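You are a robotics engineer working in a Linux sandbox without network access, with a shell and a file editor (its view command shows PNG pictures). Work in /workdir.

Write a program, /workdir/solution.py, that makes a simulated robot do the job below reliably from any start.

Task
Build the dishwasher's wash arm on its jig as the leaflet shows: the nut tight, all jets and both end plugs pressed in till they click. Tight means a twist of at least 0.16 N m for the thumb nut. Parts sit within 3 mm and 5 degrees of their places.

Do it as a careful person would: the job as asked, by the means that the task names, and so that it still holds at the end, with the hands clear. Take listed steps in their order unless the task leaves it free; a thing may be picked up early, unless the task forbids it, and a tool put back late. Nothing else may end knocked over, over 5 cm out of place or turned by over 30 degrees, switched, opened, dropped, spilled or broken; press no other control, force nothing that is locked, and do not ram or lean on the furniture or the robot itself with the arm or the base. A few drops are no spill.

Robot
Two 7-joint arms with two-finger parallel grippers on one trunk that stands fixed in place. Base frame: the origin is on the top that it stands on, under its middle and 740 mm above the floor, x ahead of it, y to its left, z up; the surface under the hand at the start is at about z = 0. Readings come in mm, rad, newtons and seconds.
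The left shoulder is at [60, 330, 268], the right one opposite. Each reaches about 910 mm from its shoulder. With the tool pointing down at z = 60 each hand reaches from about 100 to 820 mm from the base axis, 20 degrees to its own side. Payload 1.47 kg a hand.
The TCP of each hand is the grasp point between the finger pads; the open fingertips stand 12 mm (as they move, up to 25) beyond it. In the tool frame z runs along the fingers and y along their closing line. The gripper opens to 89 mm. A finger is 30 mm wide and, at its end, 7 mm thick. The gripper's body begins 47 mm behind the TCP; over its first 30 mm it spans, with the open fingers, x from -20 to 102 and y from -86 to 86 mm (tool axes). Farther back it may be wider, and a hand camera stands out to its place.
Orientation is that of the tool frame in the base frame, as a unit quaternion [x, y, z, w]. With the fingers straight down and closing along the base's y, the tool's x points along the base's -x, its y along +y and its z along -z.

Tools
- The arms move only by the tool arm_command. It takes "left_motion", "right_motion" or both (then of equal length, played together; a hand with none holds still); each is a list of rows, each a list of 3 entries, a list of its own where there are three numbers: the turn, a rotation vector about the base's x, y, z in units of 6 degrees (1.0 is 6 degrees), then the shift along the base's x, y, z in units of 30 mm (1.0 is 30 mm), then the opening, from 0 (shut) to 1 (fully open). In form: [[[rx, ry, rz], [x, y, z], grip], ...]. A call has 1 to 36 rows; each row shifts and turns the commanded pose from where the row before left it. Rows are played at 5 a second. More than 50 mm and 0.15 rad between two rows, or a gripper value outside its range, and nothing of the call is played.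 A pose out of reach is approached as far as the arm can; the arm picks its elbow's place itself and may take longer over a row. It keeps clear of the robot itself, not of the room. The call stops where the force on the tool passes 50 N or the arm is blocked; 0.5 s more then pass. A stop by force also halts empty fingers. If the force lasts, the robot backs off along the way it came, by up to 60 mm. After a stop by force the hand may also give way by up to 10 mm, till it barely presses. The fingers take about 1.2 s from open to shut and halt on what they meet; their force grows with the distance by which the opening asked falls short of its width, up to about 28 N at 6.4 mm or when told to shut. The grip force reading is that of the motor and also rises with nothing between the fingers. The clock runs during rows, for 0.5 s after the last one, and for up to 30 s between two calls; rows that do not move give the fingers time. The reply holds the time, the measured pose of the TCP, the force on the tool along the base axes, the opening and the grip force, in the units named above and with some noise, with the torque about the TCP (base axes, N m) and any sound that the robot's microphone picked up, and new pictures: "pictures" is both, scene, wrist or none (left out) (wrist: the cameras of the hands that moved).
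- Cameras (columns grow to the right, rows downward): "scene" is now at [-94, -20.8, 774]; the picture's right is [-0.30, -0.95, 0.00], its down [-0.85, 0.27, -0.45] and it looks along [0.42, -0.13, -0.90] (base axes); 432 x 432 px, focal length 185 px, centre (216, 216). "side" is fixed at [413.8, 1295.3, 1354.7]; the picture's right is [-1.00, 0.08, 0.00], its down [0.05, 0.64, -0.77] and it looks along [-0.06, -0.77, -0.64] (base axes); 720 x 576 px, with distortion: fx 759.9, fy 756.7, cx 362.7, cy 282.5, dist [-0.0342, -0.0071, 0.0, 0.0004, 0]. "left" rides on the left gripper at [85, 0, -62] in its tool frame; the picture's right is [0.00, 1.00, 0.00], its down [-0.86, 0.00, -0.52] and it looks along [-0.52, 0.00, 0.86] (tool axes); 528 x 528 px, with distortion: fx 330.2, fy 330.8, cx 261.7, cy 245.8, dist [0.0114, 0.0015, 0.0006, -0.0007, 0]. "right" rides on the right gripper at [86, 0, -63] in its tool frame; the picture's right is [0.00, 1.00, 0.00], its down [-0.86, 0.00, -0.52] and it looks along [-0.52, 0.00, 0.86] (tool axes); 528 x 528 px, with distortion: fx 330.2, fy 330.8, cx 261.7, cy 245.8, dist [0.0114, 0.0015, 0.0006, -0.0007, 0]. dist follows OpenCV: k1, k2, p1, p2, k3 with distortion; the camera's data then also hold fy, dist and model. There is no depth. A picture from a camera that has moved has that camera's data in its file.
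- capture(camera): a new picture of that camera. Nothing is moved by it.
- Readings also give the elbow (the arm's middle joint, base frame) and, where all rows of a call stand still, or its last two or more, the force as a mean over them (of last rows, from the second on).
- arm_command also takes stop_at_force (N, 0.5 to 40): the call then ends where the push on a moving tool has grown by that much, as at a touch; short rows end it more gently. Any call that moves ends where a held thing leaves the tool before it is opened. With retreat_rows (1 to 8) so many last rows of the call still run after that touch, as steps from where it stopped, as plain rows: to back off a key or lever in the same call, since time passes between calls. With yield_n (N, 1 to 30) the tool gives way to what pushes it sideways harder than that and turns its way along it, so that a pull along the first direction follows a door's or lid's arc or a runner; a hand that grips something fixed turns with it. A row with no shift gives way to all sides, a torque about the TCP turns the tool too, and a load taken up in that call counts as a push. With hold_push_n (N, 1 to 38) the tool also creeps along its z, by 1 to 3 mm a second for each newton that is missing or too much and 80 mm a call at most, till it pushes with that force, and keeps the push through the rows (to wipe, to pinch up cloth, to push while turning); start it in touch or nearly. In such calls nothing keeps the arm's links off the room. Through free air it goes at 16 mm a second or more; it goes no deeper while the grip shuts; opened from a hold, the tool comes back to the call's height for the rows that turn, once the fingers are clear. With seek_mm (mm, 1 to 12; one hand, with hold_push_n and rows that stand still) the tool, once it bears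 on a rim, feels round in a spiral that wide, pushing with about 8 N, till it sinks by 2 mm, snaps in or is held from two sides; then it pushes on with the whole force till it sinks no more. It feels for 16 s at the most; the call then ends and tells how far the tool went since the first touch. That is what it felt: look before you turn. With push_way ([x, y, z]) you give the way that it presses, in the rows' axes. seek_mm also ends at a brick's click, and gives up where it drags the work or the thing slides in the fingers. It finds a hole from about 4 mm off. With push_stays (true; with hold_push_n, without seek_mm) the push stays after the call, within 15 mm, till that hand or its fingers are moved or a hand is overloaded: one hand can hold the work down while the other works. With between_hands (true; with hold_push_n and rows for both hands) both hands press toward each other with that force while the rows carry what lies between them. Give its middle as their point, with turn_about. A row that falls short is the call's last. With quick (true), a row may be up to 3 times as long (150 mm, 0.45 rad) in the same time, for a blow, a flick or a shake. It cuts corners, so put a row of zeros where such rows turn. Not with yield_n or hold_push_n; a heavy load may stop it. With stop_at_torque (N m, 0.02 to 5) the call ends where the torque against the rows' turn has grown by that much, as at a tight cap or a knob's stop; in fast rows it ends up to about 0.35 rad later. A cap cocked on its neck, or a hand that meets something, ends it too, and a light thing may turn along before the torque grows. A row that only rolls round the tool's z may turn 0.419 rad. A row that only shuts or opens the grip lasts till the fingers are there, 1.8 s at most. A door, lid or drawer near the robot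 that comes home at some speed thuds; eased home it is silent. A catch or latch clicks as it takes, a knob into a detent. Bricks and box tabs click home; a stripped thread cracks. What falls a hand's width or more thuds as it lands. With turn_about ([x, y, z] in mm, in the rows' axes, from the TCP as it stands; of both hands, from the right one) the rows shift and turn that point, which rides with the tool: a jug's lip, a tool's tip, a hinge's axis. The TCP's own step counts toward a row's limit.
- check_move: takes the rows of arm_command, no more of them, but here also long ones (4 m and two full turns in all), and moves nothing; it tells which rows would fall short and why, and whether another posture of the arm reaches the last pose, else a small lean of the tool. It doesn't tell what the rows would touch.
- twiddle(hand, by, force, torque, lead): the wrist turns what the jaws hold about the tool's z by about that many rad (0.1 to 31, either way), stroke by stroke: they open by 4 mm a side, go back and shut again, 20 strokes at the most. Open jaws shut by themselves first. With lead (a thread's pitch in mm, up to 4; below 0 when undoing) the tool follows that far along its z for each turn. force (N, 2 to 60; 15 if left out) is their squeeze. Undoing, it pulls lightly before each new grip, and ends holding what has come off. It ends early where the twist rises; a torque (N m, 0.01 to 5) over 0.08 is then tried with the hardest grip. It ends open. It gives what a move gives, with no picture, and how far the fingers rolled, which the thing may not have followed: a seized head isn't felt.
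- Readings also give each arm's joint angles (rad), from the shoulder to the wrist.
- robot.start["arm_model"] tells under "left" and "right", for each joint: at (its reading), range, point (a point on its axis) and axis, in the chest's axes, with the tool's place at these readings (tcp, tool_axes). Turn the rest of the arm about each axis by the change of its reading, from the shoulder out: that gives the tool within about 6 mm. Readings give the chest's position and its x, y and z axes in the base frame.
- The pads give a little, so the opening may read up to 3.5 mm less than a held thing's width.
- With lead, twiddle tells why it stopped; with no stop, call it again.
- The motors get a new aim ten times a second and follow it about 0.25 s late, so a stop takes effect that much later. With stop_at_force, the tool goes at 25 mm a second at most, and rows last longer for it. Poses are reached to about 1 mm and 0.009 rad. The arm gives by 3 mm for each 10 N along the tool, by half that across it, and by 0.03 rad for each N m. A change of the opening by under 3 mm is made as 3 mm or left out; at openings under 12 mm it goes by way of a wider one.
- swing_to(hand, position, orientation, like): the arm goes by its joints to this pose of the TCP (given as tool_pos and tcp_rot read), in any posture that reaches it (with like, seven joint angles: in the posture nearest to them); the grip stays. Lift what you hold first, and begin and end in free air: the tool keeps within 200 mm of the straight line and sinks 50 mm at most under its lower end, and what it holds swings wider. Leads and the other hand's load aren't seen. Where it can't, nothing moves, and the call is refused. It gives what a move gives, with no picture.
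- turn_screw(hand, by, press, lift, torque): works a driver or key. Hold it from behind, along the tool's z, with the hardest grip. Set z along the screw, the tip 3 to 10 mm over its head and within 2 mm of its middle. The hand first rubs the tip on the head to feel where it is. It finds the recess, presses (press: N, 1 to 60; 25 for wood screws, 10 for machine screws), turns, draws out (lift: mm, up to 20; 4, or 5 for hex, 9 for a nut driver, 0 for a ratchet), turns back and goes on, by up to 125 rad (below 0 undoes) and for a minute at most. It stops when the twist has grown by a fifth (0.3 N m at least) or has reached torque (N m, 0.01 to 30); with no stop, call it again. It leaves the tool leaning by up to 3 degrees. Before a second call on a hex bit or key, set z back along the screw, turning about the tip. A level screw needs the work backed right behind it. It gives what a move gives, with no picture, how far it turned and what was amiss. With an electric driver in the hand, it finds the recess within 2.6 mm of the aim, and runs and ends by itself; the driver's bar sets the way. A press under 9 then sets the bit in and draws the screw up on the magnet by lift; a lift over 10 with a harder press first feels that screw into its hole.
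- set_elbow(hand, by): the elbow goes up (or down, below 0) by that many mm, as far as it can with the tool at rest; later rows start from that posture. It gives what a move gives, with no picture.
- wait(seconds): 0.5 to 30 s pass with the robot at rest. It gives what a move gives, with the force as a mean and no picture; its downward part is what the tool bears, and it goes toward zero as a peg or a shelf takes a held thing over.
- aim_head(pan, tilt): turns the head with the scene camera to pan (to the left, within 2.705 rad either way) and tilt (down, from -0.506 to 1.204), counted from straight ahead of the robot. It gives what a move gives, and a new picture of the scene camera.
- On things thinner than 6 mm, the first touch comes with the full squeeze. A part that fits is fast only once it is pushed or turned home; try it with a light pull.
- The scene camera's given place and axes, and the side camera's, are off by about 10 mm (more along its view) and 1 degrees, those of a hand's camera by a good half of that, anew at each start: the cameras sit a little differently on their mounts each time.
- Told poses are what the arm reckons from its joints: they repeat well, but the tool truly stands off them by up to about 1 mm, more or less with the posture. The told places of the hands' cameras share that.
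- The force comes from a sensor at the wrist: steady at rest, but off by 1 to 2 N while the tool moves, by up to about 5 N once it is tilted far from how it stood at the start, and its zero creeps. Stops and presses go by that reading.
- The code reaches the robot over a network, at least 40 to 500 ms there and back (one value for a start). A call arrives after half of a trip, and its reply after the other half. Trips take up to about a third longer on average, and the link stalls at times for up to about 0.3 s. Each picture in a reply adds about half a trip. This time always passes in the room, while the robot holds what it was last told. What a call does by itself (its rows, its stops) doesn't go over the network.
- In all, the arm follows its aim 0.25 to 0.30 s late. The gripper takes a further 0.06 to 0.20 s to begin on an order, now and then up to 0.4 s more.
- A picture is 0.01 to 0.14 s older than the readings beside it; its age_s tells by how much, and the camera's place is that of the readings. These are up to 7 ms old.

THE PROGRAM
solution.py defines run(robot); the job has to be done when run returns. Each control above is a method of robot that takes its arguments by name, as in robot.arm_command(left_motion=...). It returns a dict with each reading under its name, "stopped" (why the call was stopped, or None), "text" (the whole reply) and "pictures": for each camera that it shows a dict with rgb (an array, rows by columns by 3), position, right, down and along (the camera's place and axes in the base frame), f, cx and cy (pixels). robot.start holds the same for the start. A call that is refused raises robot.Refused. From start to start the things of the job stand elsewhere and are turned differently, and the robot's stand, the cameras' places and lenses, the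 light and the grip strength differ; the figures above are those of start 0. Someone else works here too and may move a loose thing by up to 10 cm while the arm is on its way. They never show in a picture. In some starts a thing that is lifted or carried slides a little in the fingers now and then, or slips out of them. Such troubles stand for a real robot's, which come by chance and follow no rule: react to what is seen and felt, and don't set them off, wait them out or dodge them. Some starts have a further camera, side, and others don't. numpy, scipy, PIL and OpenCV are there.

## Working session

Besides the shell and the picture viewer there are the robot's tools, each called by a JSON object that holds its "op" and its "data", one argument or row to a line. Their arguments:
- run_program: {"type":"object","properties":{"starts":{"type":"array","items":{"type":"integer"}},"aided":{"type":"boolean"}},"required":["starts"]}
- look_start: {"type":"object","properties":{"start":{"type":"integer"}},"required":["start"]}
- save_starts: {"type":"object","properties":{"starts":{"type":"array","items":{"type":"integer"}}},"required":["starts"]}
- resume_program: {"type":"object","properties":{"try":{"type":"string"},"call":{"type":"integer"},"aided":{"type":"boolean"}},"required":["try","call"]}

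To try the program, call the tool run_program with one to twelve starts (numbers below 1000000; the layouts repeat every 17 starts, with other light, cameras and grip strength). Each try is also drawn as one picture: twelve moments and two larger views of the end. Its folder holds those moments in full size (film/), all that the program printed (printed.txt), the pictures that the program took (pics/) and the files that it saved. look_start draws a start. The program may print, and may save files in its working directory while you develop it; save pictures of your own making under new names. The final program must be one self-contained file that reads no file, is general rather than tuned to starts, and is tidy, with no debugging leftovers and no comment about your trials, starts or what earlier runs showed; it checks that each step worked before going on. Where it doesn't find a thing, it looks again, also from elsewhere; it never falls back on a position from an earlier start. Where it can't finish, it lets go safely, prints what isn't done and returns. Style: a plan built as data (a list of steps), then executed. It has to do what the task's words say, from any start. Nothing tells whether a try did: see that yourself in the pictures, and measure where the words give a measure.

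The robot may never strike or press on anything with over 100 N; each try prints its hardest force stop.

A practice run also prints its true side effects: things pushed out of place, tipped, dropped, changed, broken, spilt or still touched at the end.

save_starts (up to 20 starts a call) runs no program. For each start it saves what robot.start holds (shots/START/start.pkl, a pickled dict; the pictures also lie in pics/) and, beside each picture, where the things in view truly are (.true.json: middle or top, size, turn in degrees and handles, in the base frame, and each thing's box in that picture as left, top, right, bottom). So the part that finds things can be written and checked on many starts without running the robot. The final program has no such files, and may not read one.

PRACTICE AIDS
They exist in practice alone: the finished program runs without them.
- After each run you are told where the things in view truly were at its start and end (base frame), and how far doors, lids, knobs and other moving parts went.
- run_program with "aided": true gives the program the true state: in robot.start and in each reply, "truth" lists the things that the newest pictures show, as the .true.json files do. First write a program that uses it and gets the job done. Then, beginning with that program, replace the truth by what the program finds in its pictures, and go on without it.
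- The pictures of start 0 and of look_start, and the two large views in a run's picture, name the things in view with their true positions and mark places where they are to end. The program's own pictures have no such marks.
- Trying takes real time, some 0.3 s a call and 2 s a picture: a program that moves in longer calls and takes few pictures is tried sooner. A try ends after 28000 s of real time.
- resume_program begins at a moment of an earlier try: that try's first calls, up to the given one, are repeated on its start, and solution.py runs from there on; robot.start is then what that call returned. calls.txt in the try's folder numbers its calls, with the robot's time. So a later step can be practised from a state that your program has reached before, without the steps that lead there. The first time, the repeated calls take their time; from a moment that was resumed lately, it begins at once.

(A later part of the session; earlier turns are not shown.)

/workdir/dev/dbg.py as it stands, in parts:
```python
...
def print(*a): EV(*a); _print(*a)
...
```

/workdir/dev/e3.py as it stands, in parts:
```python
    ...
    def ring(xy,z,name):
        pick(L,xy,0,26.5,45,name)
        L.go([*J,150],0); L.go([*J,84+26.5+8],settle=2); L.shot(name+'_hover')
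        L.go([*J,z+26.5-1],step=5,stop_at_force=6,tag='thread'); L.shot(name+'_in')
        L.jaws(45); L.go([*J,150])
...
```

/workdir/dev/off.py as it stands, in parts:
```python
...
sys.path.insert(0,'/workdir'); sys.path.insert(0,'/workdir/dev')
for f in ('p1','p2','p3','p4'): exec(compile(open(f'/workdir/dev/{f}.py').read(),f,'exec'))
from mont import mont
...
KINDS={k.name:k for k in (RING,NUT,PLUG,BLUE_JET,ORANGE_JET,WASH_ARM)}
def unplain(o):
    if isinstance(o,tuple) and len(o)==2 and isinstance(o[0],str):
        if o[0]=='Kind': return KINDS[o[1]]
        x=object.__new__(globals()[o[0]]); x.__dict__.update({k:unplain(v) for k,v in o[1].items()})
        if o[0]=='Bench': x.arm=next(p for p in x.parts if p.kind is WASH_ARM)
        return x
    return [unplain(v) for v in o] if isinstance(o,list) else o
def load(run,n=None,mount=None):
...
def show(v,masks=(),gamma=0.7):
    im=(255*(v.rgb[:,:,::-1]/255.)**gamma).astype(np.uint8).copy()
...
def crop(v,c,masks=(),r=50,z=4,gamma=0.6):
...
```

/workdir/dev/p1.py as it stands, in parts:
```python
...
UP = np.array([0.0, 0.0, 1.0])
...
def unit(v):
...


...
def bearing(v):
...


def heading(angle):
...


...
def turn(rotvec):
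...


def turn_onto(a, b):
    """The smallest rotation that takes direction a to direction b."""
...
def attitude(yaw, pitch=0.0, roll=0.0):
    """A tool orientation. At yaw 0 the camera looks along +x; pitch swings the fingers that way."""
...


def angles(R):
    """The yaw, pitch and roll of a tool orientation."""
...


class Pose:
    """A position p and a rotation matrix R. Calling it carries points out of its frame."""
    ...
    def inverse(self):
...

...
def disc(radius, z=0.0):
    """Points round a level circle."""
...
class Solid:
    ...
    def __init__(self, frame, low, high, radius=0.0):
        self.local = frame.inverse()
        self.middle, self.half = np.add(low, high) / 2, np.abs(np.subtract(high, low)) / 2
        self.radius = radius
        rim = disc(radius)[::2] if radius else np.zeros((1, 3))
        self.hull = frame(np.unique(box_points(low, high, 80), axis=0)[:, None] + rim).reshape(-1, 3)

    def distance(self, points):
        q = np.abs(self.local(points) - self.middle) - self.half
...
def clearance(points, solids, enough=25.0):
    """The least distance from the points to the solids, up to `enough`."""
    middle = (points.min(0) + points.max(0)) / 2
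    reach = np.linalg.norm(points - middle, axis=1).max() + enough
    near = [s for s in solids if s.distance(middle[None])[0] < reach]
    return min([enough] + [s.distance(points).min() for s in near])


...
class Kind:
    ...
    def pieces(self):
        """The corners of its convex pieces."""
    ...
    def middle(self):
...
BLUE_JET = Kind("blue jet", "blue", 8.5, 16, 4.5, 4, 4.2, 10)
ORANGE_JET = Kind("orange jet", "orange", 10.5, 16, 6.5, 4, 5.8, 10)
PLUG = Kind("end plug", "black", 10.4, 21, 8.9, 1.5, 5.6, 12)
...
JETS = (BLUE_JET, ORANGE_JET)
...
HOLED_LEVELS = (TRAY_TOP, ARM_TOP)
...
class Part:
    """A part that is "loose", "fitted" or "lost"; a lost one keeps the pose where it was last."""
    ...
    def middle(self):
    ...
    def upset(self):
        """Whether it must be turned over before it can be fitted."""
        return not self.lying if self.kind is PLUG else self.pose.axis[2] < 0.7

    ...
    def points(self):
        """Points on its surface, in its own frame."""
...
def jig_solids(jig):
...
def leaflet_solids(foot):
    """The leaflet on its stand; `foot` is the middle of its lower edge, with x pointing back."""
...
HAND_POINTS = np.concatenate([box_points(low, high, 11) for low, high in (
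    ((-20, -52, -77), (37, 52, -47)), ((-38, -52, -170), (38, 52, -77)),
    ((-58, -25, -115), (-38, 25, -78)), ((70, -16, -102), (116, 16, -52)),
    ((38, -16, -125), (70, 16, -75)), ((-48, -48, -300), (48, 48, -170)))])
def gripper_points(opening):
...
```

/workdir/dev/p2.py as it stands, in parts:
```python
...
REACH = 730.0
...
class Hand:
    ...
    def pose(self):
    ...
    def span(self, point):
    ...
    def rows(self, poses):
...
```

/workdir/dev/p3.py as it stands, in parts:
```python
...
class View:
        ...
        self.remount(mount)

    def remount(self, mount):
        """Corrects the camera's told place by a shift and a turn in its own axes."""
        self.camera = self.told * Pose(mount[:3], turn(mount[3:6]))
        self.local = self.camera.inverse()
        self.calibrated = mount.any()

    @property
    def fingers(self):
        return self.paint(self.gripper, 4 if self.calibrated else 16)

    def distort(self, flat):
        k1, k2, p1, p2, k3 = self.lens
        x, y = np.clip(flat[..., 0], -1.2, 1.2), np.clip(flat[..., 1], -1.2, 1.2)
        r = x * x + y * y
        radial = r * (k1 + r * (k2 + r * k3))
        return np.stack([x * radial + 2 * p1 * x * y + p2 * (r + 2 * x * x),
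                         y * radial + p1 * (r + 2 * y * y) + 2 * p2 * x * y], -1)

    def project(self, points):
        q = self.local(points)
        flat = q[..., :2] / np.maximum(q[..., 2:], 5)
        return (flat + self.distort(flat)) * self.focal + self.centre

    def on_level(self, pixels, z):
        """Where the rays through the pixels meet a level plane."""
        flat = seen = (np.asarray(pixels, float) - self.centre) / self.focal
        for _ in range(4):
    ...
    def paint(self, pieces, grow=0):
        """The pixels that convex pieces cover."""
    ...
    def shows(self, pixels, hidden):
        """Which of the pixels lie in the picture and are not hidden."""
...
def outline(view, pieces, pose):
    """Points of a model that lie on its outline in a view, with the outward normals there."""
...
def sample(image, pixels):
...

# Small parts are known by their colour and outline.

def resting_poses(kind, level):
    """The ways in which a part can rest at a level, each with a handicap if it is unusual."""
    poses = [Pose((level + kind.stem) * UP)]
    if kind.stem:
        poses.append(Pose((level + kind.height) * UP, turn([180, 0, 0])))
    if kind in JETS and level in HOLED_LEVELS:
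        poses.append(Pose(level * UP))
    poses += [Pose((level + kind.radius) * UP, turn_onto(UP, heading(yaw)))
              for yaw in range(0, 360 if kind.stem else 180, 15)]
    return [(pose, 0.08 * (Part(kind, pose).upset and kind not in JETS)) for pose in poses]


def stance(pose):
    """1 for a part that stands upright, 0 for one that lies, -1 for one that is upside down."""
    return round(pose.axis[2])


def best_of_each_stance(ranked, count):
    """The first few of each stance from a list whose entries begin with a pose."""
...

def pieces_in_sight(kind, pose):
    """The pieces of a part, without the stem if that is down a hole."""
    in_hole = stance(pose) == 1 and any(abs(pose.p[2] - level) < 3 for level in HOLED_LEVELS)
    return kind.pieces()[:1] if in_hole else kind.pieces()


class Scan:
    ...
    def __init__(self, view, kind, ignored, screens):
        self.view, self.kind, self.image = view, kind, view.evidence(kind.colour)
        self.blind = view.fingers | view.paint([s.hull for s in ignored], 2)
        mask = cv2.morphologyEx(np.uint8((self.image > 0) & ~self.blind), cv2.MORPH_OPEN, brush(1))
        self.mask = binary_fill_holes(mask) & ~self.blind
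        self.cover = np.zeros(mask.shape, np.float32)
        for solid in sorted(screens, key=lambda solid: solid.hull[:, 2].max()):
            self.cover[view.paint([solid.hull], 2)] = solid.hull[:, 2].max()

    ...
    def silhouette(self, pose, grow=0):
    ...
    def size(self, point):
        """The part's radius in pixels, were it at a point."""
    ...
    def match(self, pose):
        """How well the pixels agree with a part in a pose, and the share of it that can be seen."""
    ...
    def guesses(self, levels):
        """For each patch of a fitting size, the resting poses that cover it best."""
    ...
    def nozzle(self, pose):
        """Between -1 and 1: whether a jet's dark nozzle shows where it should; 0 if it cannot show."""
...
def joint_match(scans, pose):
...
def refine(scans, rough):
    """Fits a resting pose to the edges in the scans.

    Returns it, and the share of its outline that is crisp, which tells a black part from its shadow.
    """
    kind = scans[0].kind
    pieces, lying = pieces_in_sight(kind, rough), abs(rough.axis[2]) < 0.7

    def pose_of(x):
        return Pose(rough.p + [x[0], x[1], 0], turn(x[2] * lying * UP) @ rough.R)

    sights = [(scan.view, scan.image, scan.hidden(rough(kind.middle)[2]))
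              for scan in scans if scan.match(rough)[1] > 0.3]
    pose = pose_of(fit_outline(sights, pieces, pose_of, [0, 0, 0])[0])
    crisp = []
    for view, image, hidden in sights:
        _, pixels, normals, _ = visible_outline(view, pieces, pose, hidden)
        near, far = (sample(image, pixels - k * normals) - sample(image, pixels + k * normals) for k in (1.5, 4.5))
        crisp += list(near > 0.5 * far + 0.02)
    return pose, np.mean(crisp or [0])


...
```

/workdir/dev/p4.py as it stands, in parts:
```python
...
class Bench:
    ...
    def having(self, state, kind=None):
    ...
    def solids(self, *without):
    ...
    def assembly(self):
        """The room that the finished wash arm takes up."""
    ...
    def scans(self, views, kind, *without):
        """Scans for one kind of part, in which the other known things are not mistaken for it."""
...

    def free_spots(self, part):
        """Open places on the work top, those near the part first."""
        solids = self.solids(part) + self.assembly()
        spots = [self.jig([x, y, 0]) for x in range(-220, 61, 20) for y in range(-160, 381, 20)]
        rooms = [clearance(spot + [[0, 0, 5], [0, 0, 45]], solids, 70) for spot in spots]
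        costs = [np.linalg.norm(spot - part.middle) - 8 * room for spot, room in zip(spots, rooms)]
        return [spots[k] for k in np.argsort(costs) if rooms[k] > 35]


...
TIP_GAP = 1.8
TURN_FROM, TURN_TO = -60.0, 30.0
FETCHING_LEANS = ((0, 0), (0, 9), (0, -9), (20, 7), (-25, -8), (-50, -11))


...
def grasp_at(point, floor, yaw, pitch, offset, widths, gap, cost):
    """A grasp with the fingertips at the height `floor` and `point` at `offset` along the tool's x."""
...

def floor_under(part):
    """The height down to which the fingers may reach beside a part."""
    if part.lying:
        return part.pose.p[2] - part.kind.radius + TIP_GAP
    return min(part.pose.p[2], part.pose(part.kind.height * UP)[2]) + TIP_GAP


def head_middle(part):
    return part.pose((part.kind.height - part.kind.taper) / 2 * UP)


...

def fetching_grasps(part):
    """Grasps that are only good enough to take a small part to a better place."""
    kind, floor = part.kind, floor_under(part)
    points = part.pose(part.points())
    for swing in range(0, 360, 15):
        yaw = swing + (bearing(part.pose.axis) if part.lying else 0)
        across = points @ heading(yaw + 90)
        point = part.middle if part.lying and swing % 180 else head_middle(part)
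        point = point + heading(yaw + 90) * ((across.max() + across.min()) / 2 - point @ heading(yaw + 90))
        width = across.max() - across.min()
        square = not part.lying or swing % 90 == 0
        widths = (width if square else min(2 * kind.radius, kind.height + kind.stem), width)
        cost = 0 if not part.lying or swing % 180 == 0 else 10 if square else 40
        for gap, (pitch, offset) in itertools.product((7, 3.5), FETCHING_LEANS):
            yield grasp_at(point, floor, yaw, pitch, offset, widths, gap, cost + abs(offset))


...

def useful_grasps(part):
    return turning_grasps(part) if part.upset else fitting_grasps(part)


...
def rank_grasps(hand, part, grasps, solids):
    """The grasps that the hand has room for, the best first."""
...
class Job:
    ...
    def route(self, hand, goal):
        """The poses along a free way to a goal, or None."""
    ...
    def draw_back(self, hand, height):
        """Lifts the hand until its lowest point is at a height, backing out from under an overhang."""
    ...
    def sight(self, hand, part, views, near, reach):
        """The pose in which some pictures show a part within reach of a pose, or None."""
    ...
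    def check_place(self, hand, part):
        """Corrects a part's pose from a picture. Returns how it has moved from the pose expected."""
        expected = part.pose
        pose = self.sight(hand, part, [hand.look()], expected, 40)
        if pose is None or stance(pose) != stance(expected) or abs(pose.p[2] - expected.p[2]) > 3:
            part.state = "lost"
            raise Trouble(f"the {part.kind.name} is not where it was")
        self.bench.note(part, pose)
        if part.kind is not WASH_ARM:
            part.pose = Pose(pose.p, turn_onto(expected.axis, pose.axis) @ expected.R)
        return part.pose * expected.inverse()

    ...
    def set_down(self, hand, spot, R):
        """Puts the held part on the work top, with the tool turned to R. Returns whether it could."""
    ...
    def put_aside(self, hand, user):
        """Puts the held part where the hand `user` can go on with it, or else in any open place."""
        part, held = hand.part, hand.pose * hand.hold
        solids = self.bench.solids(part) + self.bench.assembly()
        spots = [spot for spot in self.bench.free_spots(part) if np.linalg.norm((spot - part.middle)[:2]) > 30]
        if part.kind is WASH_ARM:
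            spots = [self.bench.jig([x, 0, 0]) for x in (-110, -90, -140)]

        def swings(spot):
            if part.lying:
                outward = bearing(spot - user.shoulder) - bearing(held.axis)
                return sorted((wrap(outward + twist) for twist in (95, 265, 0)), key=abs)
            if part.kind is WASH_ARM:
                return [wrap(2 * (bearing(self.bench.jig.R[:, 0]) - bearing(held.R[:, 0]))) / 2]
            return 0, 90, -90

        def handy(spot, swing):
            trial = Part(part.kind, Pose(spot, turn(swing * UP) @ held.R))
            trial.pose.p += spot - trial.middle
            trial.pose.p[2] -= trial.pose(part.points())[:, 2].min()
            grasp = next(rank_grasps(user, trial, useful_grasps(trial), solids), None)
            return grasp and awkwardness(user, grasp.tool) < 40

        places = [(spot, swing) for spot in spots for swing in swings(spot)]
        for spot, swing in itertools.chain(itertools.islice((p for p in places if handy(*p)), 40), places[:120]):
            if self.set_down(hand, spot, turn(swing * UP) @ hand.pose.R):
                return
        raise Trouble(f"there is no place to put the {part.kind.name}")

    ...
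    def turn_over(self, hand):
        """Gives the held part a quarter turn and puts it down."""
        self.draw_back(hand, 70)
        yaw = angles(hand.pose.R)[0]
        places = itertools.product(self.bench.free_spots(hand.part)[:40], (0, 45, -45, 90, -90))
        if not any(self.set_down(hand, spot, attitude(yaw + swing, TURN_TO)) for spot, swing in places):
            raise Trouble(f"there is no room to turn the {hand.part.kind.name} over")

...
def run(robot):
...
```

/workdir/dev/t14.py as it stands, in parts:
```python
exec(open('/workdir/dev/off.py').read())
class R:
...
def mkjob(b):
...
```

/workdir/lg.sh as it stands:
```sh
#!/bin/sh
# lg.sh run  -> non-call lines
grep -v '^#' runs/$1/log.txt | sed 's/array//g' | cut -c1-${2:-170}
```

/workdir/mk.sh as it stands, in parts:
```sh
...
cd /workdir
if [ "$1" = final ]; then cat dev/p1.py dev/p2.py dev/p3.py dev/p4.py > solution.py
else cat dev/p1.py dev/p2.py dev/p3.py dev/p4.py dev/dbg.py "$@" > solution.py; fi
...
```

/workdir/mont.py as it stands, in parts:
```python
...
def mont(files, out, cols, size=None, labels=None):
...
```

```bash
cd /workdir && nproc && cat > dev/mc.py <<'E'
# coverage of the fetching grasps for parts dropped anywhere round the jig
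exec(open('/workdir/dev/t14.py').read())
from multiprocessing import Pool
RUN=sys.argv[1]; N=int(sys.argv[2])
v=load(sorted(glob.glob(f'/workdir/runs/{RUN}/v*.pkl'))[-1]); b=v.bench; job=mkjob(b)
foot=b.leaflet[1].local.inverse(); b.leaflet=leaflet_solids(foot); b.jig_solids=jig_solids(b.jig)
for p in b.parts:
    if p.kind is PLUG: p.state='lost'
def one(seed):
    rng=np.random.default_rng(seed); S=b.solids()
    while True:
        k=[BLUE_JET,BLUE_JET,ORANGE_JET,PLUG][rng.integers(4)]
        c=b.jig([rng.uniform(-170,230),rng.uniform(-380,300),0]) if seed%2 else b.jig([rng.uniform(-70,70),rng.uniform(-260,230),0])
        lev=10 if b.jig_solids[0].distance(c[None]+5*UP)[0]<-2 else 16 if b.tray[0].distance(c[None]+5*UP)[0]<-2 else 0
        R_=turn_onto(UP,heading(rng.uniform(0,360))); pose=Pose(c+(lev+k.radius)*UP-R_@k.middle,R_); part=Part(k,pose,'loose')
        if clearance(pose(part.points())+0.3*UP,S)>0 and not (abs(foot.inverse()(c)[1])<215 and foot.inverse()(c)[0]>0): break
    t=time.process_time()
    for n,h in enumerate((job.hands['right'],job.hands['left'])):
        for g in itertools.islice(rank_grasps(h,part,fetching_grasps(part),S),6):
            h.opening=g.opening
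            if job.route(h,g.hover): return (*b.jig.inverse()(c)[:2],n,lev,time.process_time()-t,angles(g.tool.R)[1])
    return (*b.jig.inverse()(c)[:2],2,lev,time.process_time()-t,0)
with Pool(os.cpu_count()) as P: Rs=np.array(P.map(one,range(N),4))
print('right/left/none',np.bincount(Rs[:,2].astype(int)),'none on table',((Rs[:,2]==2)&(Rs[:,3]==0)).sum(),'on plate',((Rs[:,2]==2)&(Rs[:,3]==10)).sum(),'of',(Rs[:,3]==10).sum(),'cpu',Rs[:,4].mean().round(2),Rs[:,4].max().round(1),'pitches',np.unique(Rs[Rs[:,2]<2,5].round(),return_counts=True))
im=np.full((620,1050,3),255,np.uint8); px=lambda x,y:(int((310-y)*1.5),int((235-x)*1.5))
for s in b.jig_solids[:1]+b.tray+b.leaflet+b.arm.solids():
    cv2.polylines(im,[cv2.convexHull(np.int32([px(*q[:2]) for q in b.jig.inverse()(s.hull)]))],True,(150,150,150))
for x,y,n,*_ in Rs: cv2.circle(im,px(x,y),3,[(0,170,0),(255,0,0),(0,0,255)][int(n)],-1)
cv2.imwrite('v/a.png',im)
E
time OMP_NUM_THREADS=1 OPENBLAS_NUM_THREADS=1 python3 dev/mc.py 021_start54 1000
```

```text
2
Still running in the background as job /tmp/bash_jobs.1000/464556df537a (pid 6467).
```

View /workdir/v/a.png

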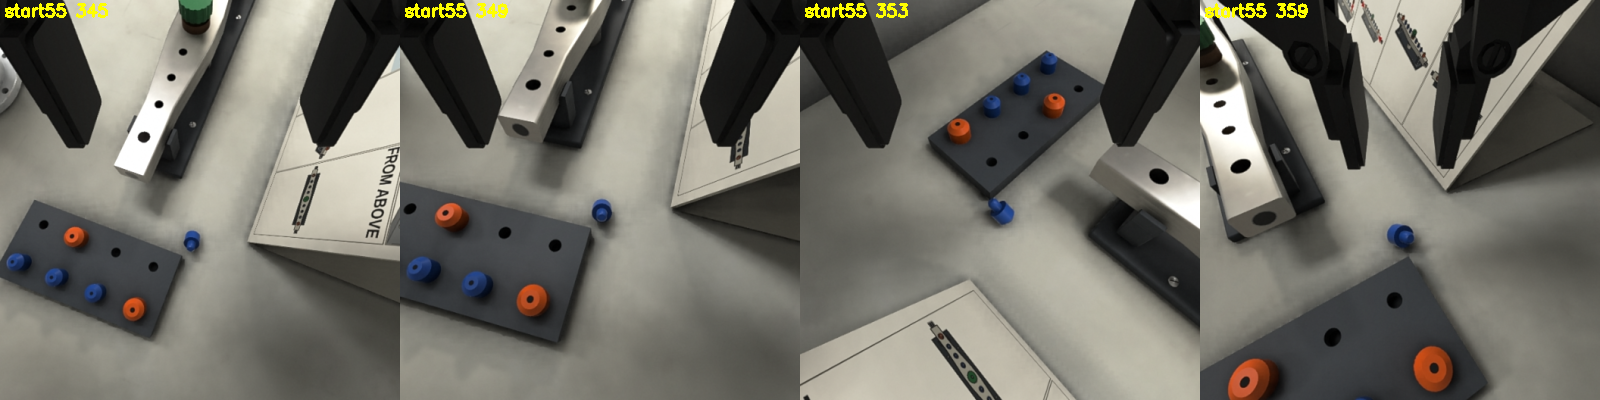

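```bash
cd /workdir && kill -- -$(cat /tmp/bash_jobs.1000/464556df537a/pid); python3 - <<'E'
def sub(f,a,b,n=1):
    s=open(f).read(); assert s.count(a)>=1,(f,a); open(f,'w').write(s.replace(a,b) if n==0 else s.replace(a,b,n))
sub('dev/p1.py','''    middle = (points.min(0) + points.max(0)) / 2
    reach = np.linalg.norm(points - middle, axis=1).max() + enough
    near = [s for s in solids if s.distance(middle[None])[0] < reach]
    return min([enough] + [s.distance(points).min() for s in near])
''','''    points = points[np.argsort(points[:, 2])]
    lows, highs = np.minimum.accumulate(points), np.maximum.accumulate(points)
    for solid in solids:
        last = points[:, 2].searchsorted(solid.high[2] + enough) - 1
        if last >= 0 and max(*(lows[last] - solid.high), *(solid.low - highs[last])) < enough:
            enough = min(enough, solid.distance(points[:last + 1]).min())
    return enough
''')
sub('dev/p1.py','''+ rim).reshape(-1, 3)
''','''+ rim).reshape(-1, 3)
        self.low, self.high = self.hull.min(0), self.hull.max(0)
''')
sub('dev/p3.py','''key=lambda solid: solid.hull[:, 2].max()):
            self.cover[view.paint([solid.hull], 2)] = solid.hull[:, 2].max()''','''key=lambda solid: solid.high[2]):
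            self.cover[view.paint([solid.hull], 2)] = solid.high[2]''')
sub('dev/off.py','''        if o[0]=='Bench':''','''        if o[0]=='Solid': x.low,x.high=x.hull.min(0),x.hull.max(0)
        if o[0]=='Bench':''')
E
cat > /tmp/prof.py <<'E'
exec(open('/workdir/dev/t14.py').read())
import cProfile,pstats
v=load('021_start55',359); b=v.bench; job=mkjob(b); h=job.hands['right']
part=min(b.having('loose',BLUE_JET),key=lambda p:np.linalg.norm(p.middle-[408,-428,13]))
print(len(gripper_points(30)),len(HAND_POINTS))
cProfile.run("G=list(rank_grasps(h,part,fetching_grasps(part),b.solids(part))); job.route(h,G[0].hover)",'/tmp/p'); pstats.Stats('/tmp/p').sort_stats('cumtime').print_stats(12); print(len(G))
E
python3 /tmp/prof.py | grep -v "^$" | cut -c1-120
```

```text
2696 1532
Sun Dec 27 08:45:25 2026    /tmp/p
         1220192 function calls (1220184 primitive calls) in 1.258 seconds
   Ordered by: cumulative time
   List reduced from 209 to 12 due to restriction <12>
   ncalls  tottime  percall  cumtime  percall filename:lineno(function)
        1    0.000    0.000    1.258    1.258 {built-in method builtins.exec}
        1    0.000    0.000    1.258    1.258 <string>:1(<module>)
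       92    0.006    0.000    1.197    0.013 p4:194(rank_grasps)
     1279    0.119    0.000    0.706    0.001 p2:57(posture)
      967    0.005    0.000    0.540    0.001 p2:77(strain)
      288    0.003    0.000    0.484    0.002 p4:183(awkwardness)
       94    0.000    0.000    0.409    0.004 {built-in method builtins.all}
      849    0.104    0.000    0.401    0.000 p1:145(clearance)
      461    0.001    0.000    0.374    0.001 p4:212(<genexpr>)
     1245    0.062    0.000    0.184    0.000 p1:133(distance)
91
```

```bash
cd /workdir && cat > /tmp/lf.py <<'E'
exec(open('/workdir/dev/off.py').read())
ims=[]
fs=sorted(glob.glob('/workdir/runs/021_start53/v*.pkl'))
for v in (load('021_start55',359),load('021_start55',345),load(fs[-1]),load(fs[-2])):
    b=v.bench; foot=b.leaflet[1].local.inverse(); im=show(v,gamma=0.55)
    def line(pts,c):
        P=np.concatenate([np.linspace(a,b_,12) for a,b_ in zip(pts,pts[1:])]); cv2.polylines(im,[np.int32(v.project(foot(P)))],False,c,1)
    for s in (-1,1):
        line(np.array([[0,210*s,0],[135,210*s,265]]),(0,0,255))
        for y,c in ((210,(0,0,255)),(190,(0,200,0)),(170,(255,0,0))): line(np.array([[0,y*s,0],[140,y*s,0]]),c)
    ims.append(im)
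mont(ims,'v/a.png',2,528)
E
python3 /tmp/lf.py
```

```text
(no output)
```

View /workdir/v/a.png

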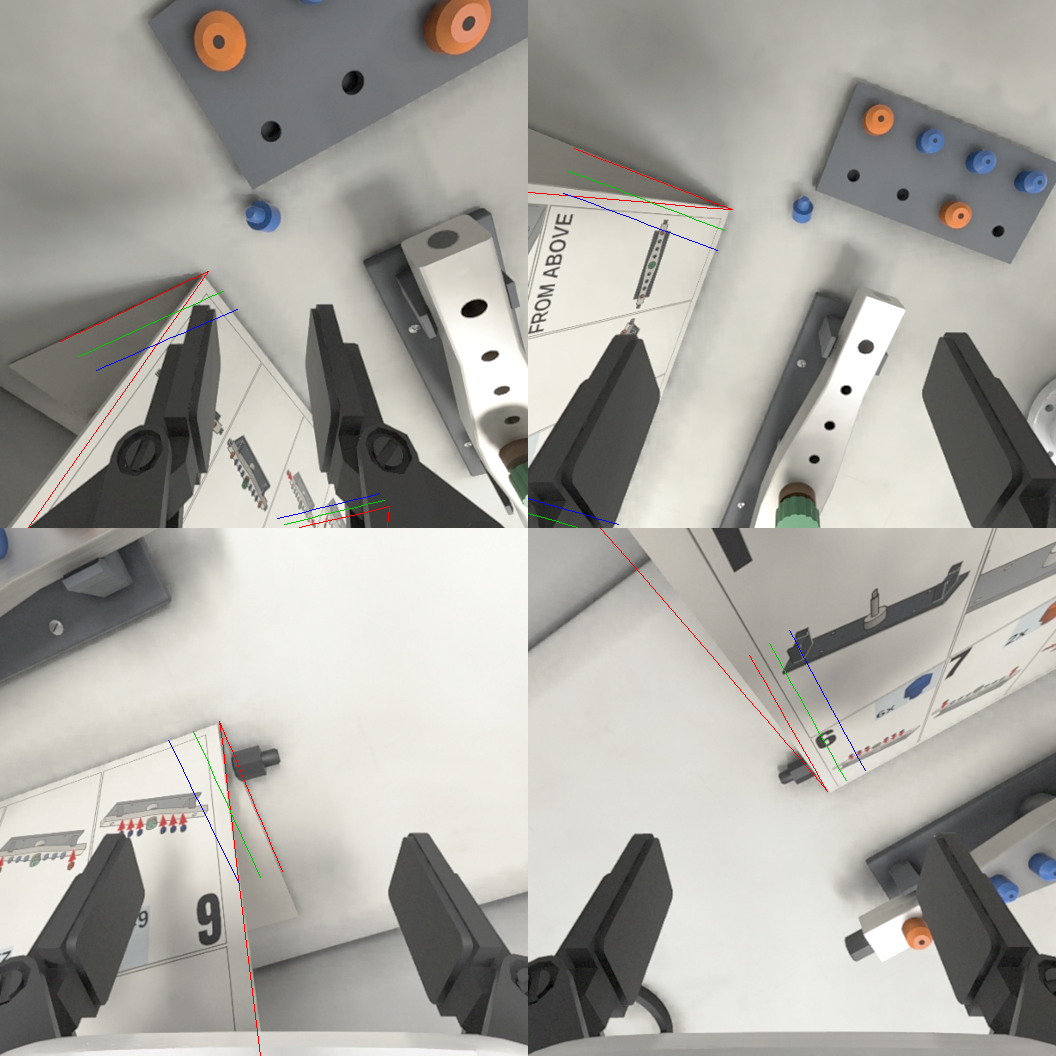

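```bash
cd /workdir && ./lg.sh 021_start54 130 | grep -B1 -A7 "INJECTED drop of end" | cut -c1-140;  ./lg.sh 021_start54 130 | grep -A8 "== end plug at -190"; cat > /tmp/p54.py <<'E'
exec(open('/workdir/dev/off.py').read())
ims=[]
fs=sorted(glob.glob('/workdir/runs/021_start54/v*.pkl'))
for f in fs[-6:]:
    v=load(f); b=v.bench; part=b.having('lost')[0]; sc=b.scans([v],PLUG,part)[0]
    ims.append(crop(v,[346,-9,10],[sc.mask,sc.blind],70,3,0.5))
mont(ims,'v/a.png',3,380)
E
python3 /tmp/p54.py
```

```text
gripped end plug  [278.7 -52.   10.4] ax [-1. -0.  0.] tool [ 2.9 -0.   0. ] w 20.4
!! INJECTED drop of end plug at [258.7 -11.3  72.5]
!! end plug at 190 mm: the end plug slipped out
found end plug 1
sight end plug None
found end plug 1 0.85[342.3  -9.6  10.4]
sight end plug [342.3  -9.6  10.4] ax[1.  0.2 0. ] d[ 70.   11.5 -46.1] err[0.7 0.3 0.4] tilt90 yaw-80.0
found end plug 2 0.69[342.3 -10.1  10.4]
sight end plug [342.3 -10.1  10.4] ax[1.  0.2 0. ] d[ 0.  -0.6  0. ] err[ 0.8 -0.3  0.4] tilt90 yaw-80.0
== end plug at -190 mm cpu 40
!! end plug at -190 mm: the end plug is out of reach
found end plug 1 0.72[355.1 -19.1  10.4]
sight end plug [355.1 -19.1  10.4] ax[-0.1  1.   0. ] d[12.8 -8.9  0. ] err[ 8.7 -5.6  0.4] tilt90 yaw-80.0
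found end plug 2 0.67[352.6 -10.5  21. ]
sight end plug [352.6 -10.5  21. ] ax[ 0. -0. -1.] d[-2.6  8.6 10.6] err[ 6.6 -1.5  6.5] tilt90 yaw-80.0
!! end plug at -190 mm: the end plug is out of reach
found end plug 1 0.75[354.  -19.8  10.4]
sight end plug [354.  -19.8  10.4] ax[-0.1  1.   0. ] d[  1.5  -9.3 -10.6] err[ 7.6 -6.3  0.4] tilt90 yaw-80.0
```

View /workdir/v/a.png

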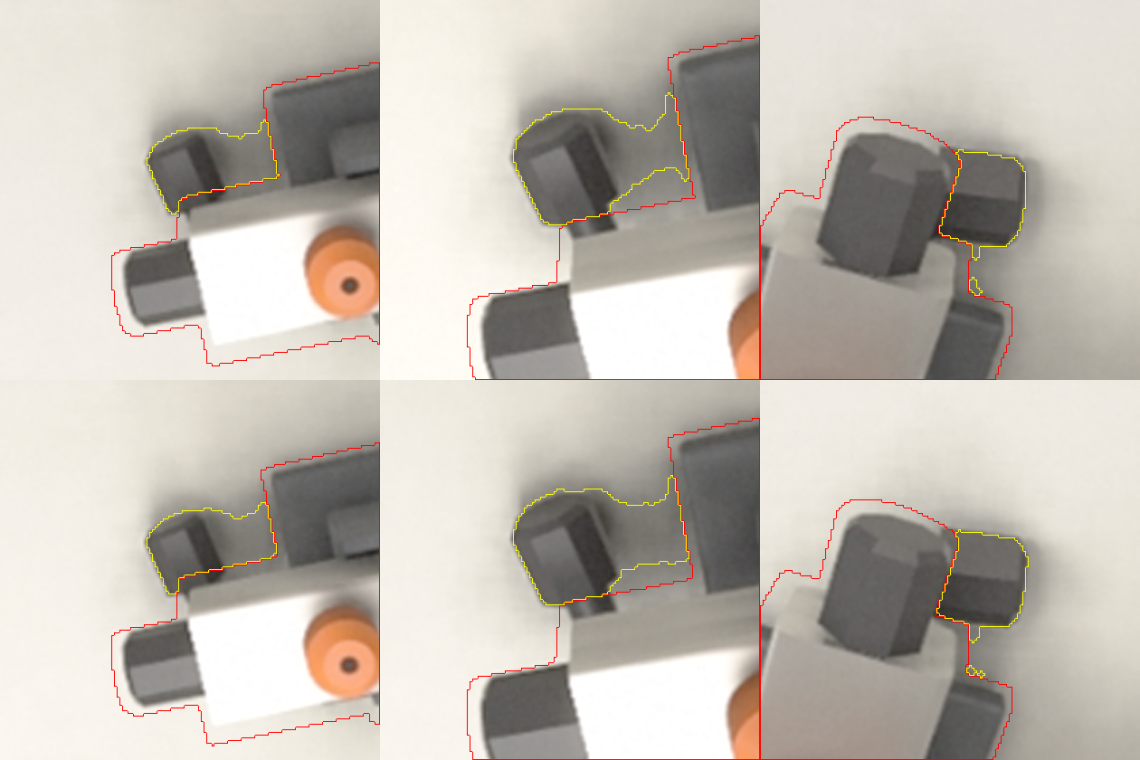

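```bash
cd /workdir && cat > dev/ed.py <<'E'
def sub(f,a,b,n=1):
    f=f if '/' in f else f'/workdir/dev/{f}.py'
    s=open(f).read(); assert s.count(a)>=1,(f,a); assert n!=1 or s.count(a)==1,('many',a); open(f,'w').write(s.replace(a,b))
def between(f,a,b,new):
    f=f'/workdir/dev/{f}.py'; s=open(f).read(); i=s.index(a); j=s.index(b,i+1); open(f,'w').write(s[:i]+new+s[j:])
E
python3 - <<'E'
exec(open('/workdir/dev/ed.py').read())
sub('p1','''    @property
    def axis(self):
        return self.R[:, 2]
''','''    @property
    def axis(self):
        return self.R[:, 2]

    @property
    def stance(self):
        """The tilt of its axis to the nearest 45 degrees: 0 is upright, 180 is upside down."""
        return 45 * round(np.degrees(np.arccos(np.clip(self.axis[2], -1, 1))) / 45)

    @property
    def lying(self):
        return 0 < self.stance < 180
''')
sub('p1','''    @property
    def lying(self):
        return abs(self.pose.axis[2]) < 0.7

''','')
sub('p1','return not self.lying if self.kind is PLUG else self.pose.axis[2] < 0.7','return self.pose.stance != (90 if self.kind is PLUG else 0)')
between('p3','def resting_poses','def pieces_in_sight','''def resting_poses(kind, level):
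    """The ways in which a part can rest at a level, each with a handicap if it is unusual."""
    tilts = (0, 90, 135, 180) if kind in JETS else (0, 90, 180) if kind.stem else (0, 90)
    poses = [Pose(level * UP)] * (kind in JETS and level in HOLED_LEVELS)
    for tilt in tilts:
        for yaw in range(0, 360 if kind.stem else 180, 15) if tilt % 180 else [0]:
            R = turn(tilt * heading(yaw))
            poses.append(Pose((level - (np.concatenate(kind.pieces()) @ R[2]).min()) * UP, R))
    return [(pose, 0.08 * (Part(kind, pose).upset and kind not in JETS)) for pose in poses]


def best_of_each_stance(ranked, count):
    """The first few of each stance from a list whose entries begin with a pose."""
    return [entry for stance in (0, 90, 135, 180)
            for entry in [entry for entry in ranked if entry[0].stance == stance][:count]]


''')
sub('p3','stance(pose) == 1 and','pose.stance == 0 and')
sub('p3','''    pieces, lying = pieces_in_sight(kind, rough), abs(rough.axis[2]) < 0.7
''','''    pieces = pieces_in_sight(kind, rough)
''')
sub('p3','x[2] * lying * UP','x[2] * rough.lying * UP')
sub('p4','stance(pose) != stance(expected)','pose.stance != expected.stance')
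between('p4','def floor_under','def head_middle','''def floor_under(part):
    """The height down to which the fingers may reach beside a part."""
    return part.pose(part.kind.pieces()[0])[:, 2].min() + TIP_GAP


''')
between('p4','def fetching_grasps','def useful_grasps','''def edge_offset(point, floor, pitch, depth):
    """The offset with which leaning fingers come down to the floor and reach `depth` beyond a point."""
    slope = np.radians(abs(pitch))
    return -np.sign(pitch) * min((point[2] - floor - depth * np.cos(slope)) / np.sin(slope) - 15, 5)


def fetching_grasps(part):
    """Grasps that are only good enough to take a small part to a better place."""
    kind, floor, lying = part.kind, floor_under(part), part.pose.lying
    anchors = [head_middle(part)]
    if lying and kind.stem:
        anchors += [part.pose(z * UP) for z in (kind.height - kind.taper - 1, 1 - kind.stem / 2)]
    for (rank, anchor), swing in itertools.product(enumerate(anchors), range(0, 360, 15)):
        yaw = swing + bearing(part.pose.axis) * lying
        side = heading(yaw + 90)
        across = part.pose(part.points()) @ side
        point = anchor + side * ((across.max() + across.min()) / 2 - anchor @ side)
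        widths = (2 * kind.stem_radius or kind.height, across.max() - across.min())
        cost = 15 * rank + lying * (0 if swing % 180 == 0 else 10 if swing % 90 == 0 else 40)
        leans = [(0, 0), (0, 11), (0, -11)] + [(p, edge_offset(point, floor, p, 4)) for p in (20, -20, -45, -62)]
        for gap, (pitch, offset) in itertools.product((7, 3.5), leans):
            yield grasp_at(point, floor, yaw, pitch, offset, widths, gap, cost + abs(offset))


def turning_grasps(part):
    """Grasps from which a swing of the hand brings an upset part toward its proper rest."""
    point, floor = head_middle(part), floor_under(part)
    offset = edge_offset(point, floor, TURN_FROM, 2.2)
    for yaw in [bearing(part.pose.axis)] if part.pose.lying else range(0, 360, 15):
        yield grasp_at(point, floor, yaw, TURN_FROM, offset, (2 * part.kind.radius,) * 2, 7, 0)


''')
sub('p4','''TURN_FROM, TURN_TO = -60.0, 30.0
FETCHING_LEANS = ((0, 0), (0, 9), (0, -9), (20, 7), (-25, -8), (-50, -11))
''','''TURN_FROM = -60.0
''')
sub('p4','            if part.lying:\n','            if part.pose.lying:\n')
sub('p4','''        """Gives the held part a quarter turn and puts it down."""
        self.draw_back(hand, 70)
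        yaw = angles(hand.pose.R)[0]
        places = itertools.product(self.bench.free_spots(hand.part)[:40], (0, 45, -45, 90, -90))
        if not any(self.set_down(hand, spot, attitude(yaw + swing, TURN_TO)) for spot, swing in places):
''','''        """Tips the held part on to its next way of resting and puts it down."""
        self.draw_back(hand, 70)
        yaw, pitch = angles(hand.pose.R)[0], TURN_FROM + (hand.part.pose.stance % 90 or 90)
        places = itertools.product(self.bench.free_spots(hand)[:60], (0, 45, -45, 90, -90))
        if not any(self.set_down(hand, spot, attitude(yaw + swing, pitch)) for spot, swing in places):
''')
between('p4','    def free_spots','\n\n# ----','''    def free_spots(self, hand):
        """Open places on the work top for what a hand holds, those near and easy to reach first."""
        solids = self.solids(hand.part) + self.assembly()
        spots = [self.jig([x, y, 0]) for x in range(-220, 61, 20) for y in range(-160, 381, 20)]
        rooms = [clearance(spot + [[0, 0, 5], [0, 0, 45]], solids, 70) for spot in spots]
        costs = [np.linalg.norm(spot - hand.pose.p) - 8 * room + 5 * max(320 - hand.span(spot), 0)
                 for spot, room in zip(spots, rooms)]
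        return [spots[k] for k in np.argsort(costs) if rooms[k] > 35 and 230 < hand.span(spots[k]) < REACH]
''')
sub('p4','self.bench.free_spots(part) if','self.bench.free_spots(hand) if')
sub('p4','40), places[:120]):','40), places):')
E
grep -n "\.lying\|stance(" dev/p*.py dev/dbg.py dev/inj.py | cut -c1-110; python3 dev/t9.py '0[12][8901]_*' 30 2>&1 | tail -32
```

```text
dev/p1.py:101:    def stance(self):
dev/p1.py:142:    def distance(self, points):
dev/p1.py:161:            enough = min(enough, solid.distance(points[:last + 1]).min())
dev/p3.py:320:def best_of_each_stance(ranked, count):
dev/p3.py:392:            yield from best_of_each_stance(sorted(trials, key=lambda trial: -self.match(trial[0]
dev/p3.py:418:        return Pose(rough.p + [x[0], x[1], 0], turn(x[2] * rough.lying * UP) @ rough.R)
dev/p3.py:454:        for rough, handicap, _ in best_of_each_stance(sorted(close, key=lambda r: r[0] not in ex
dev/p4.py:67:        self.clutter = [solid for solid in self.clutter if solid.distance(part.middle[None])[0] >
dev/p4.py:82:            if radius < 110 and all(solid.distance(p.middle[None])[0] > 15 for p in self.having("
dev/p4.py:159:    kind, floor, lying = part.kind, floor_under(part), part.pose.lying
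dev/p4.py:179:    for yaw in [bearing(part.pose.axis)] if part.pose.lying else range(0, 360, 15):
dev/p4.py:201:    near = [solid for solid in solids if solid.distance(part.middle[None])[0] < 330]
dev/p4.py:476:            if part.pose.lying:
dev/p4.py:758:                if isinstance(trouble, DeadEnd):
dev/dbg.py:44:    if isinstance(o,Kind): return ('Kind',o.name)
dev/dbg.py:45:    if isinstance(o,(Pose,Solid,Part,Bench)): return (type(o).__name__,{k:_plain(v) for k,v in o
dev/dbg.py:46:    if isinstance(o,list): return [_plain(v) for v in o]
464 views; bad 75 median err 1.0
018_start35/v202.pkl 90 180 0.84 4.9
018_start35/v421.pkl 90 135 0.85 3.6
018_start35/v425.pkl 90 135 0.85 5.3
018_start39/v355.pkl 0 0 0.88 4.2
018_start39/v633.pkl 180 135 0.91 3.0
018_start40/v285.pkl 180 135 0.82 2.1
018_start40/v288.pkl 180 135 0.85 1.9
018_start40/v293.pkl 180 135 0.91 2.0
018_start40/v317.pkl 180 135 0.83 2.7
018_start40/v325.pkl 180 135 0.89 0.9
018_start40/v341.pkl 180 135 0.88 0.8
018_start40/v402.pkl 180 135 0.78 2.7
018_start40/v410.pkl 180 135 0.91 1.5
018_start40/v520.pkl 180 135 0.79 2.3
018_start40/v524.pkl 180 135 0.87 2.1
018_start40/v530.pkl 180 135 0.88 0.7
018_start41/v329.pkl 90 135 0.96 3.9
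018_start43/v390.pkl 90 135 0.84 6.0
019_start41/v241.pkl 30 135 0.91 4.6
019_start41/v244.pkl 30 135 0.9 4.4
019_start41/v248.pkl 30 135 0.89 5.6
019_start41/v254.pkl 30 135 0.94 5.1
019_start41/v602.pkl 90 135 0.88 3.6
019_start44/v185.pkl 90 135 0.87 3.9
019_start44/v385.pkl 90 135 0.88 4.0
020_start44/v255.pkl 90 135 0.89 3.4
020_start44/v258.pkl 90 135 0.94 3.4
020_start44/v496.pkl 0 0 0.93 10.7
020_start44/v656.pkl 0 0 0.95 10.4
020_start44/v688.pkl 0 0 0.95 10.4
```

```bash
cd /workdir && python3 - <<'E'
exec(open('/workdir/dev/ed.py').read())
sub('p3','''    return [(pose, 0.08 * (Part(kind, pose).upset and kind not in JETS)) for pose in poses]
''','''    return [(pose, UNUSUAL * (pose.stance == 135 if kind in JETS else Part(kind, pose).upset)) for pose in poses]
''')
sub('p3','''# Small parts are known by their colour and outline.
''','''# Small parts are known by their colour and outline.

UNUSUAL = 0.08

''')
E
cat > dev/t18.py <<'E'
# replay of the search (lead view, then two views) on saved pictures
exec(open('/workdir/dev/off.py').read())
import re
from multiprocessing import Pool
def one(a):
    run,ns,name,where=a
    vs=[load(run,n) for n in ns]; b=vs[-1].bench; k=KINDS[name]
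    if not hasattr(b,'wall'): b.wall=[]
    lost=b.having('lost',k); T=[t for v in vs for t in v.truth or [] if t['name']==name]
    if not lost or not T: return
    part=lost[0]; job=object.__new__(Job); job.bench=b; t=min(T,key=lambda t:np.linalg.norm(where-t['centre']))
    lead=job.sight(None,part,vs[:1],Pose(where),np.inf)
    pose=lead and job.sight(None,part,vs[1:],lead,40)
    return (run,ns[-1],name,t['tilt'],t['centre'][2],lead and lead.stance,pose and pose.stance,pose and round(np.linalg.norm(pose(k.middle)-t['centre']),1))
jobs=[];seen=set()
for f in sorted(sum([glob.glob(f'/workdir/runs/{g}/log.txt') for g in sys.argv[1:]],[])):
    caps=[];L=open(f).read().split('\n');run=f.split('/')[-2]
    for i,l in enumerate(L):
        m=re.match(r'#(\d+) capture',l)
        if m: caps.append(int(m.group(1)))
        m=re.match(r'found (.*) 2 \S+\[([^]]*)\]',l)
        if m and L[i+1].startswith('sight'):
            w=np.array(m.group(2).split(),float); key=(run,m.group(1),*(w[:2]//15))
            if key not in seen: seen.add(key); jobs.append((run,caps[-3:],m.group(1),w))
with Pool(2) as P: R=[r for r in P.map(one,jobs) if r]
bad=[r for r in R if r[6] is None or abs(r[3]-r[6])>25 and 'jet' in r[2] or r[7]>3.5]
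print(len(R),'searches; bad',len(bad)); [print(*r) for r in bad]; print('cone',[r for r in R if 120<r[3]<150])
E
python3 dev/t18.py '01[6-9]_*' '02*'
```

```text
83 searches; bad 7
016_start34 454 end plug 88 51.0 90 None None
019_start41 248 blue jet 30 71.0 180 180 5.1
019_start45 394 orange jet 0 67.0 0 None None
021_start44 449 orange jet 90 10.0 180 180 3.0
021_start54 580 end plug 90 10.0 90 180 9.4
021_start54 599 end plug 90 10.0 90 90 10.7
021_start55 353 blue jet 135 13.0 0 0 0.7
cone [('021_start55', 353, 'blue jet', 135, 13.0, 0, 0, np.float64(0.7))]
```

```bash
cd /workdir && cat > dev/t19.py <<'E'
exec(open('/workdir/dev/off.py').read())
ims=[]
for arg in sys.argv[1:]:
    run,ns=arg.split(':'); vs=[load(run,int(n)) for n in ns.split(',')]; b=vs[-1].bench; v=vs[-1]
    t=min([t for t in v.truth if 'jet' in t['name'] and abs(t['centre'][2]-19)>1.5 and abs(t['centre'][2]-66)>1.5],key=lambda t:np.linalg.norm(v.project(np.array(t['centre'],float))-260)); k=KINDS[t['name']]; c=np.array(t['centre'],float)
    mine=[p for p in b.parts if p.kind is k and p.state=='loose' and np.linalg.norm(p.middle-c)<18]
    S=b.scans(vs,k,*mine); print(arg,t['tilt'],t['yaw'],c); best={}
    for pose,h in itertools.chain(*(s.guesses(b.levels) for s in S)):
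        if np.linalg.norm(pose.p-c)<30:
            p,cr=refine(S,pose); r=(joint_match(S,p),joint_match(S,pose),cr,np.array([s.nozzle(p) for s in S]),p.axis,p(k.middle)-c,p)
            if r[0]>best.get(p.stance,[0])[0]: best[p.stance]=r
    for st,r in sorted(best.items()): print('  ',st,'m %.2f (rough %.2f) crisp %.2f'%r[:3],*r[3:6])
    for v,s in zip(vs,S): ims.append(crop(v,c,[s.mask,s.silhouette(max(best.values(),key=lambda r:r[0])[-1])],int(s.size(c)*2.6),5))
mont(ims,"v/a.png",4,280)
E
grep -h capture runs/021_start44/log.txt | awk -F'[# ]' '$2>435 && $2<450{print $2}' | xargs; python3 dev/t19.py 021_start55:349,353 021_start55:359 021_start44:445,449 019_start41:244,248
```

```text
437 441 449
021_start55:349,353 135 45.0 [ 410. -428.   13.]
   0 m 0.76 (rough 0.64) crisp 0.26 [1. 1.] [0. 0. 1.] [0.47 0.53 0.  ]
   90 m 0.85 (rough 0.82) crisp 0.51 [0. 0.] [0.08 1.   0.  ] [-1.2  -1.04 -4.52]
   135 m 0.92 (rough 0.88) crisp 0.76 [0. 0.] [-0.16  0.69 -0.71] [-0.03  0.42 -0.63]
   180 m 0.80 (rough 0.80) crisp 0.38 [0. 0.] [ 0. -0. -1.] [-0.52  2.25  0.  ]
021_start55:359 135 45.0 [ 410. -428.   13.]
   0 m 0.78 (rough 0.79) crisp 0.34 [1.] [0. 0. 1.] [-2.39 -0.74 -0.  ]
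   90 m 0.78 (rough 0.77) crisp 0.42 [0.] [ 0.46 -0.89  0.  ] [-1.42  5.91 -4.52]
   135 m 0.91 (rough 0.85) crisp 0.73 [0.] [-0.11  0.7  -0.71] [-0.4   0.79 -0.63]
   180 m 0.77 (rough 0.78) crisp 0.28 [0.] [ 0. -0. -1.] [-1.1  2.   0. ]Traceback (most recent call last):
  File "/workdir/dev/t19.py", line 4, in <module>
    run,ns=arg.split(':'); vs=[load(run,int(n)) for n in ns.split(',')]; b=vs[-1].bench; v=vs[-1]
                               ~~~~^^^^^^^^^^^^
  File "<string>", line 16, in load
FileNotFoundError: [Errno 2] No such file or directory: '/workdir/runs/021_start44/v445.pkl'
```

```bash
cd /workdir && cat > dev/t20.py <<'E'
# features of the rival stances of jets
exec(open('/workdir/dev/off.py').read())
from multiprocessing import Pool
def ratios(s,pose):
    view, top = s.view, pose * Pose(s.kind.height * UP)
    if unit(view.camera.p - top.p) @ pose.axis < 0.4 or s.match(pose)[1] < 0.7: return [np.nan]*3
    d = sample(view.light, view.project(top(np.concatenate([disc(0.5), disc(1.2)])))).min(); ring=sample(view.light, view.project(top(disc(3.3))))
    return [d/np.median(ring), d/np.percentile(ring,15), d/ring.min()]
def one(a):
    f,c,t=a; v=load(f); b=v.bench; k=KINDS[t['name']]
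    mine=[p for p in b.parts if p.kind is k and p.state!='lost' and np.linalg.norm(p.middle-c)<18]
    s=b.scans([v],k,*mine)[0]; rows=[]
    for pose,h in s.guesses(b.levels):
        if np.linalg.norm(pose.p-c)<30:
            p,cr=refine([s],pose); rows.append([p.stance,joint_match([s],p),cr,*ratios(s,p),np.linalg.norm(p(k.middle)-c)])
    return f[14:],t['tilt'],np.array(rows)
J=[];cnt={}
for f in sorted(glob.glob('/workdir/runs/0[12][678901]_*/v*.pkl')):
    d=pickle.load(open(f,'rb'))
    if not d.get('truth') or not d.get('bench') or not d['bench'][1]['tray']: continue
    v=load(f)
    for t in v.truth:
        if 'jet' not in t['name']: continue
        c=np.array(t['centre'],float); px=v.project(c); home=t['tilt']<5 and (abs(c[2]-19)<1.5 or abs(c[2]-66)<1.5)
        if px.min()<40 or px.max()>488 or np.linalg.norm(c-v.camera.p)>330 or not v.shows(px[None],v.paint(v.gripper,22))[0]: continue
        key=(f.split('/')[-2],home) if home else (f.split('/')[-2],*c,*(v.camera.p//20)); cnt[key]=cnt.get(key,0)+1
        if (cnt[key]%25==3 and c[2]<30) if home else cnt[key]==1: J.append((f,c,t))
with Pool(2) as P: R=P.map(one,J,4)
pickle.dump(R,open('/tmp/jets.pkl','wb')); print(len(R))
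E
time python3 dev/t20.py
cat > dev/t21.py <<'E'
import pickle,numpy as np,itertools,collections
R=[r for r in pickle.load(open('/tmp/jets.pkl','rb')) if len(r[2]) and min(abs(r[1]-s) for s in (0,90,135,180))<14]
print(collections.Counter(45*round(r[1]/45) for r in R))
res=[]
for col,thr,wn,wc,h in itertools.product((3,4,5),(0.8,0.83,0.87,0.9,0.94),(0.1,0.15),(0,0.1,0.2,0.3),(0.02,0.05,0.08)):
    E=collections.Counter()
    for f,t,X in R:
        sc=X[:,1]+wc*X[:,2]+wn*np.nan_to_num(np.clip(10*(thr-X[:,col]),-1,1))-h*(X[:,0]==135)
        st=X[sc.argmax(),0]; T=45*round(t/45)
        if st!=T: E[T,int(st)]+=1
    res.append((sum(E.values()),col,thr,wn,wc,h,dict(E)))
for r in sorted(res,key=lambda r:r[0])[:10]+[r for r in res if r[1:6]==(3,0.83,0.15,0,0.08)]: print(r)
E
python3 dev/t21.py
```

```text
396
Counter({90: 196, 0: 167, 180: 25, 135: 4})
(7, 4, 0.8, 0.1, 0, 0.08, {(90, 180): 3, (180, 135): 1, (0, 90): 1, (135, 180): 1, (135, 90): 1})
(7, 4, 0.8, 0.15, 0, 0.08, {(90, 180): 3, (180, 135): 1, (0, 90): 1, (135, 180): 1, (135, 90): 1})
(7, 4, 0.83, 0.1, 0, 0.08, {(90, 180): 3, (180, 135): 1, (0, 90): 1, (135, 180): 1, (135, 90): 1})
(7, 4, 0.83, 0.15, 0, 0.08, {(90, 180): 3, (180, 135): 1, (0, 90): 1, (135, 180): 1, (135, 90): 1})
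(7, 4, 0.87, 0.1, 0, 0.08, {(90, 180): 3, (180, 135): 1, (0, 90): 1, (135, 180): 1, (135, 90): 1})
(7, 4, 0.87, 0.15, 0, 0.08, {(90, 180): 3, (180, 135): 1, (0, 90): 1, (135, 180): 1, (135, 90): 1})
(7, 4, 0.9, 0.1, 0, 0.08, {(90, 180): 3, (180, 135): 1, (0, 90): 1, (135, 180): 1, (135, 90): 1})
(7, 4, 0.9, 0.15, 0, 0.08, {(90, 180): 3, (180, 135): 1, (0, 90): 1, (135, 180): 1, (135, 90): 1})
(7, 5, 0.8, 0.1, 0, 0.08, {(90, 180): 3, (180, 135): 1, (0, 90): 1, (135, 180): 1, (135, 90): 1})
(7, 5, 0.8, 0.15, 0, 0.08, {(90, 180): 3, (180, 135): 1, (0, 90): 1, (135, 180): 1, (135, 90): 1})
(9, 3, 0.83, 0.15, 0, 0.08, {(90, 180): 3, (180, 0): 1, (0, 90): 1, (135, 0): 3, (135, 90): 1})
real	1m52.754s
user	2m54.671s
sys	0m1.944s
```

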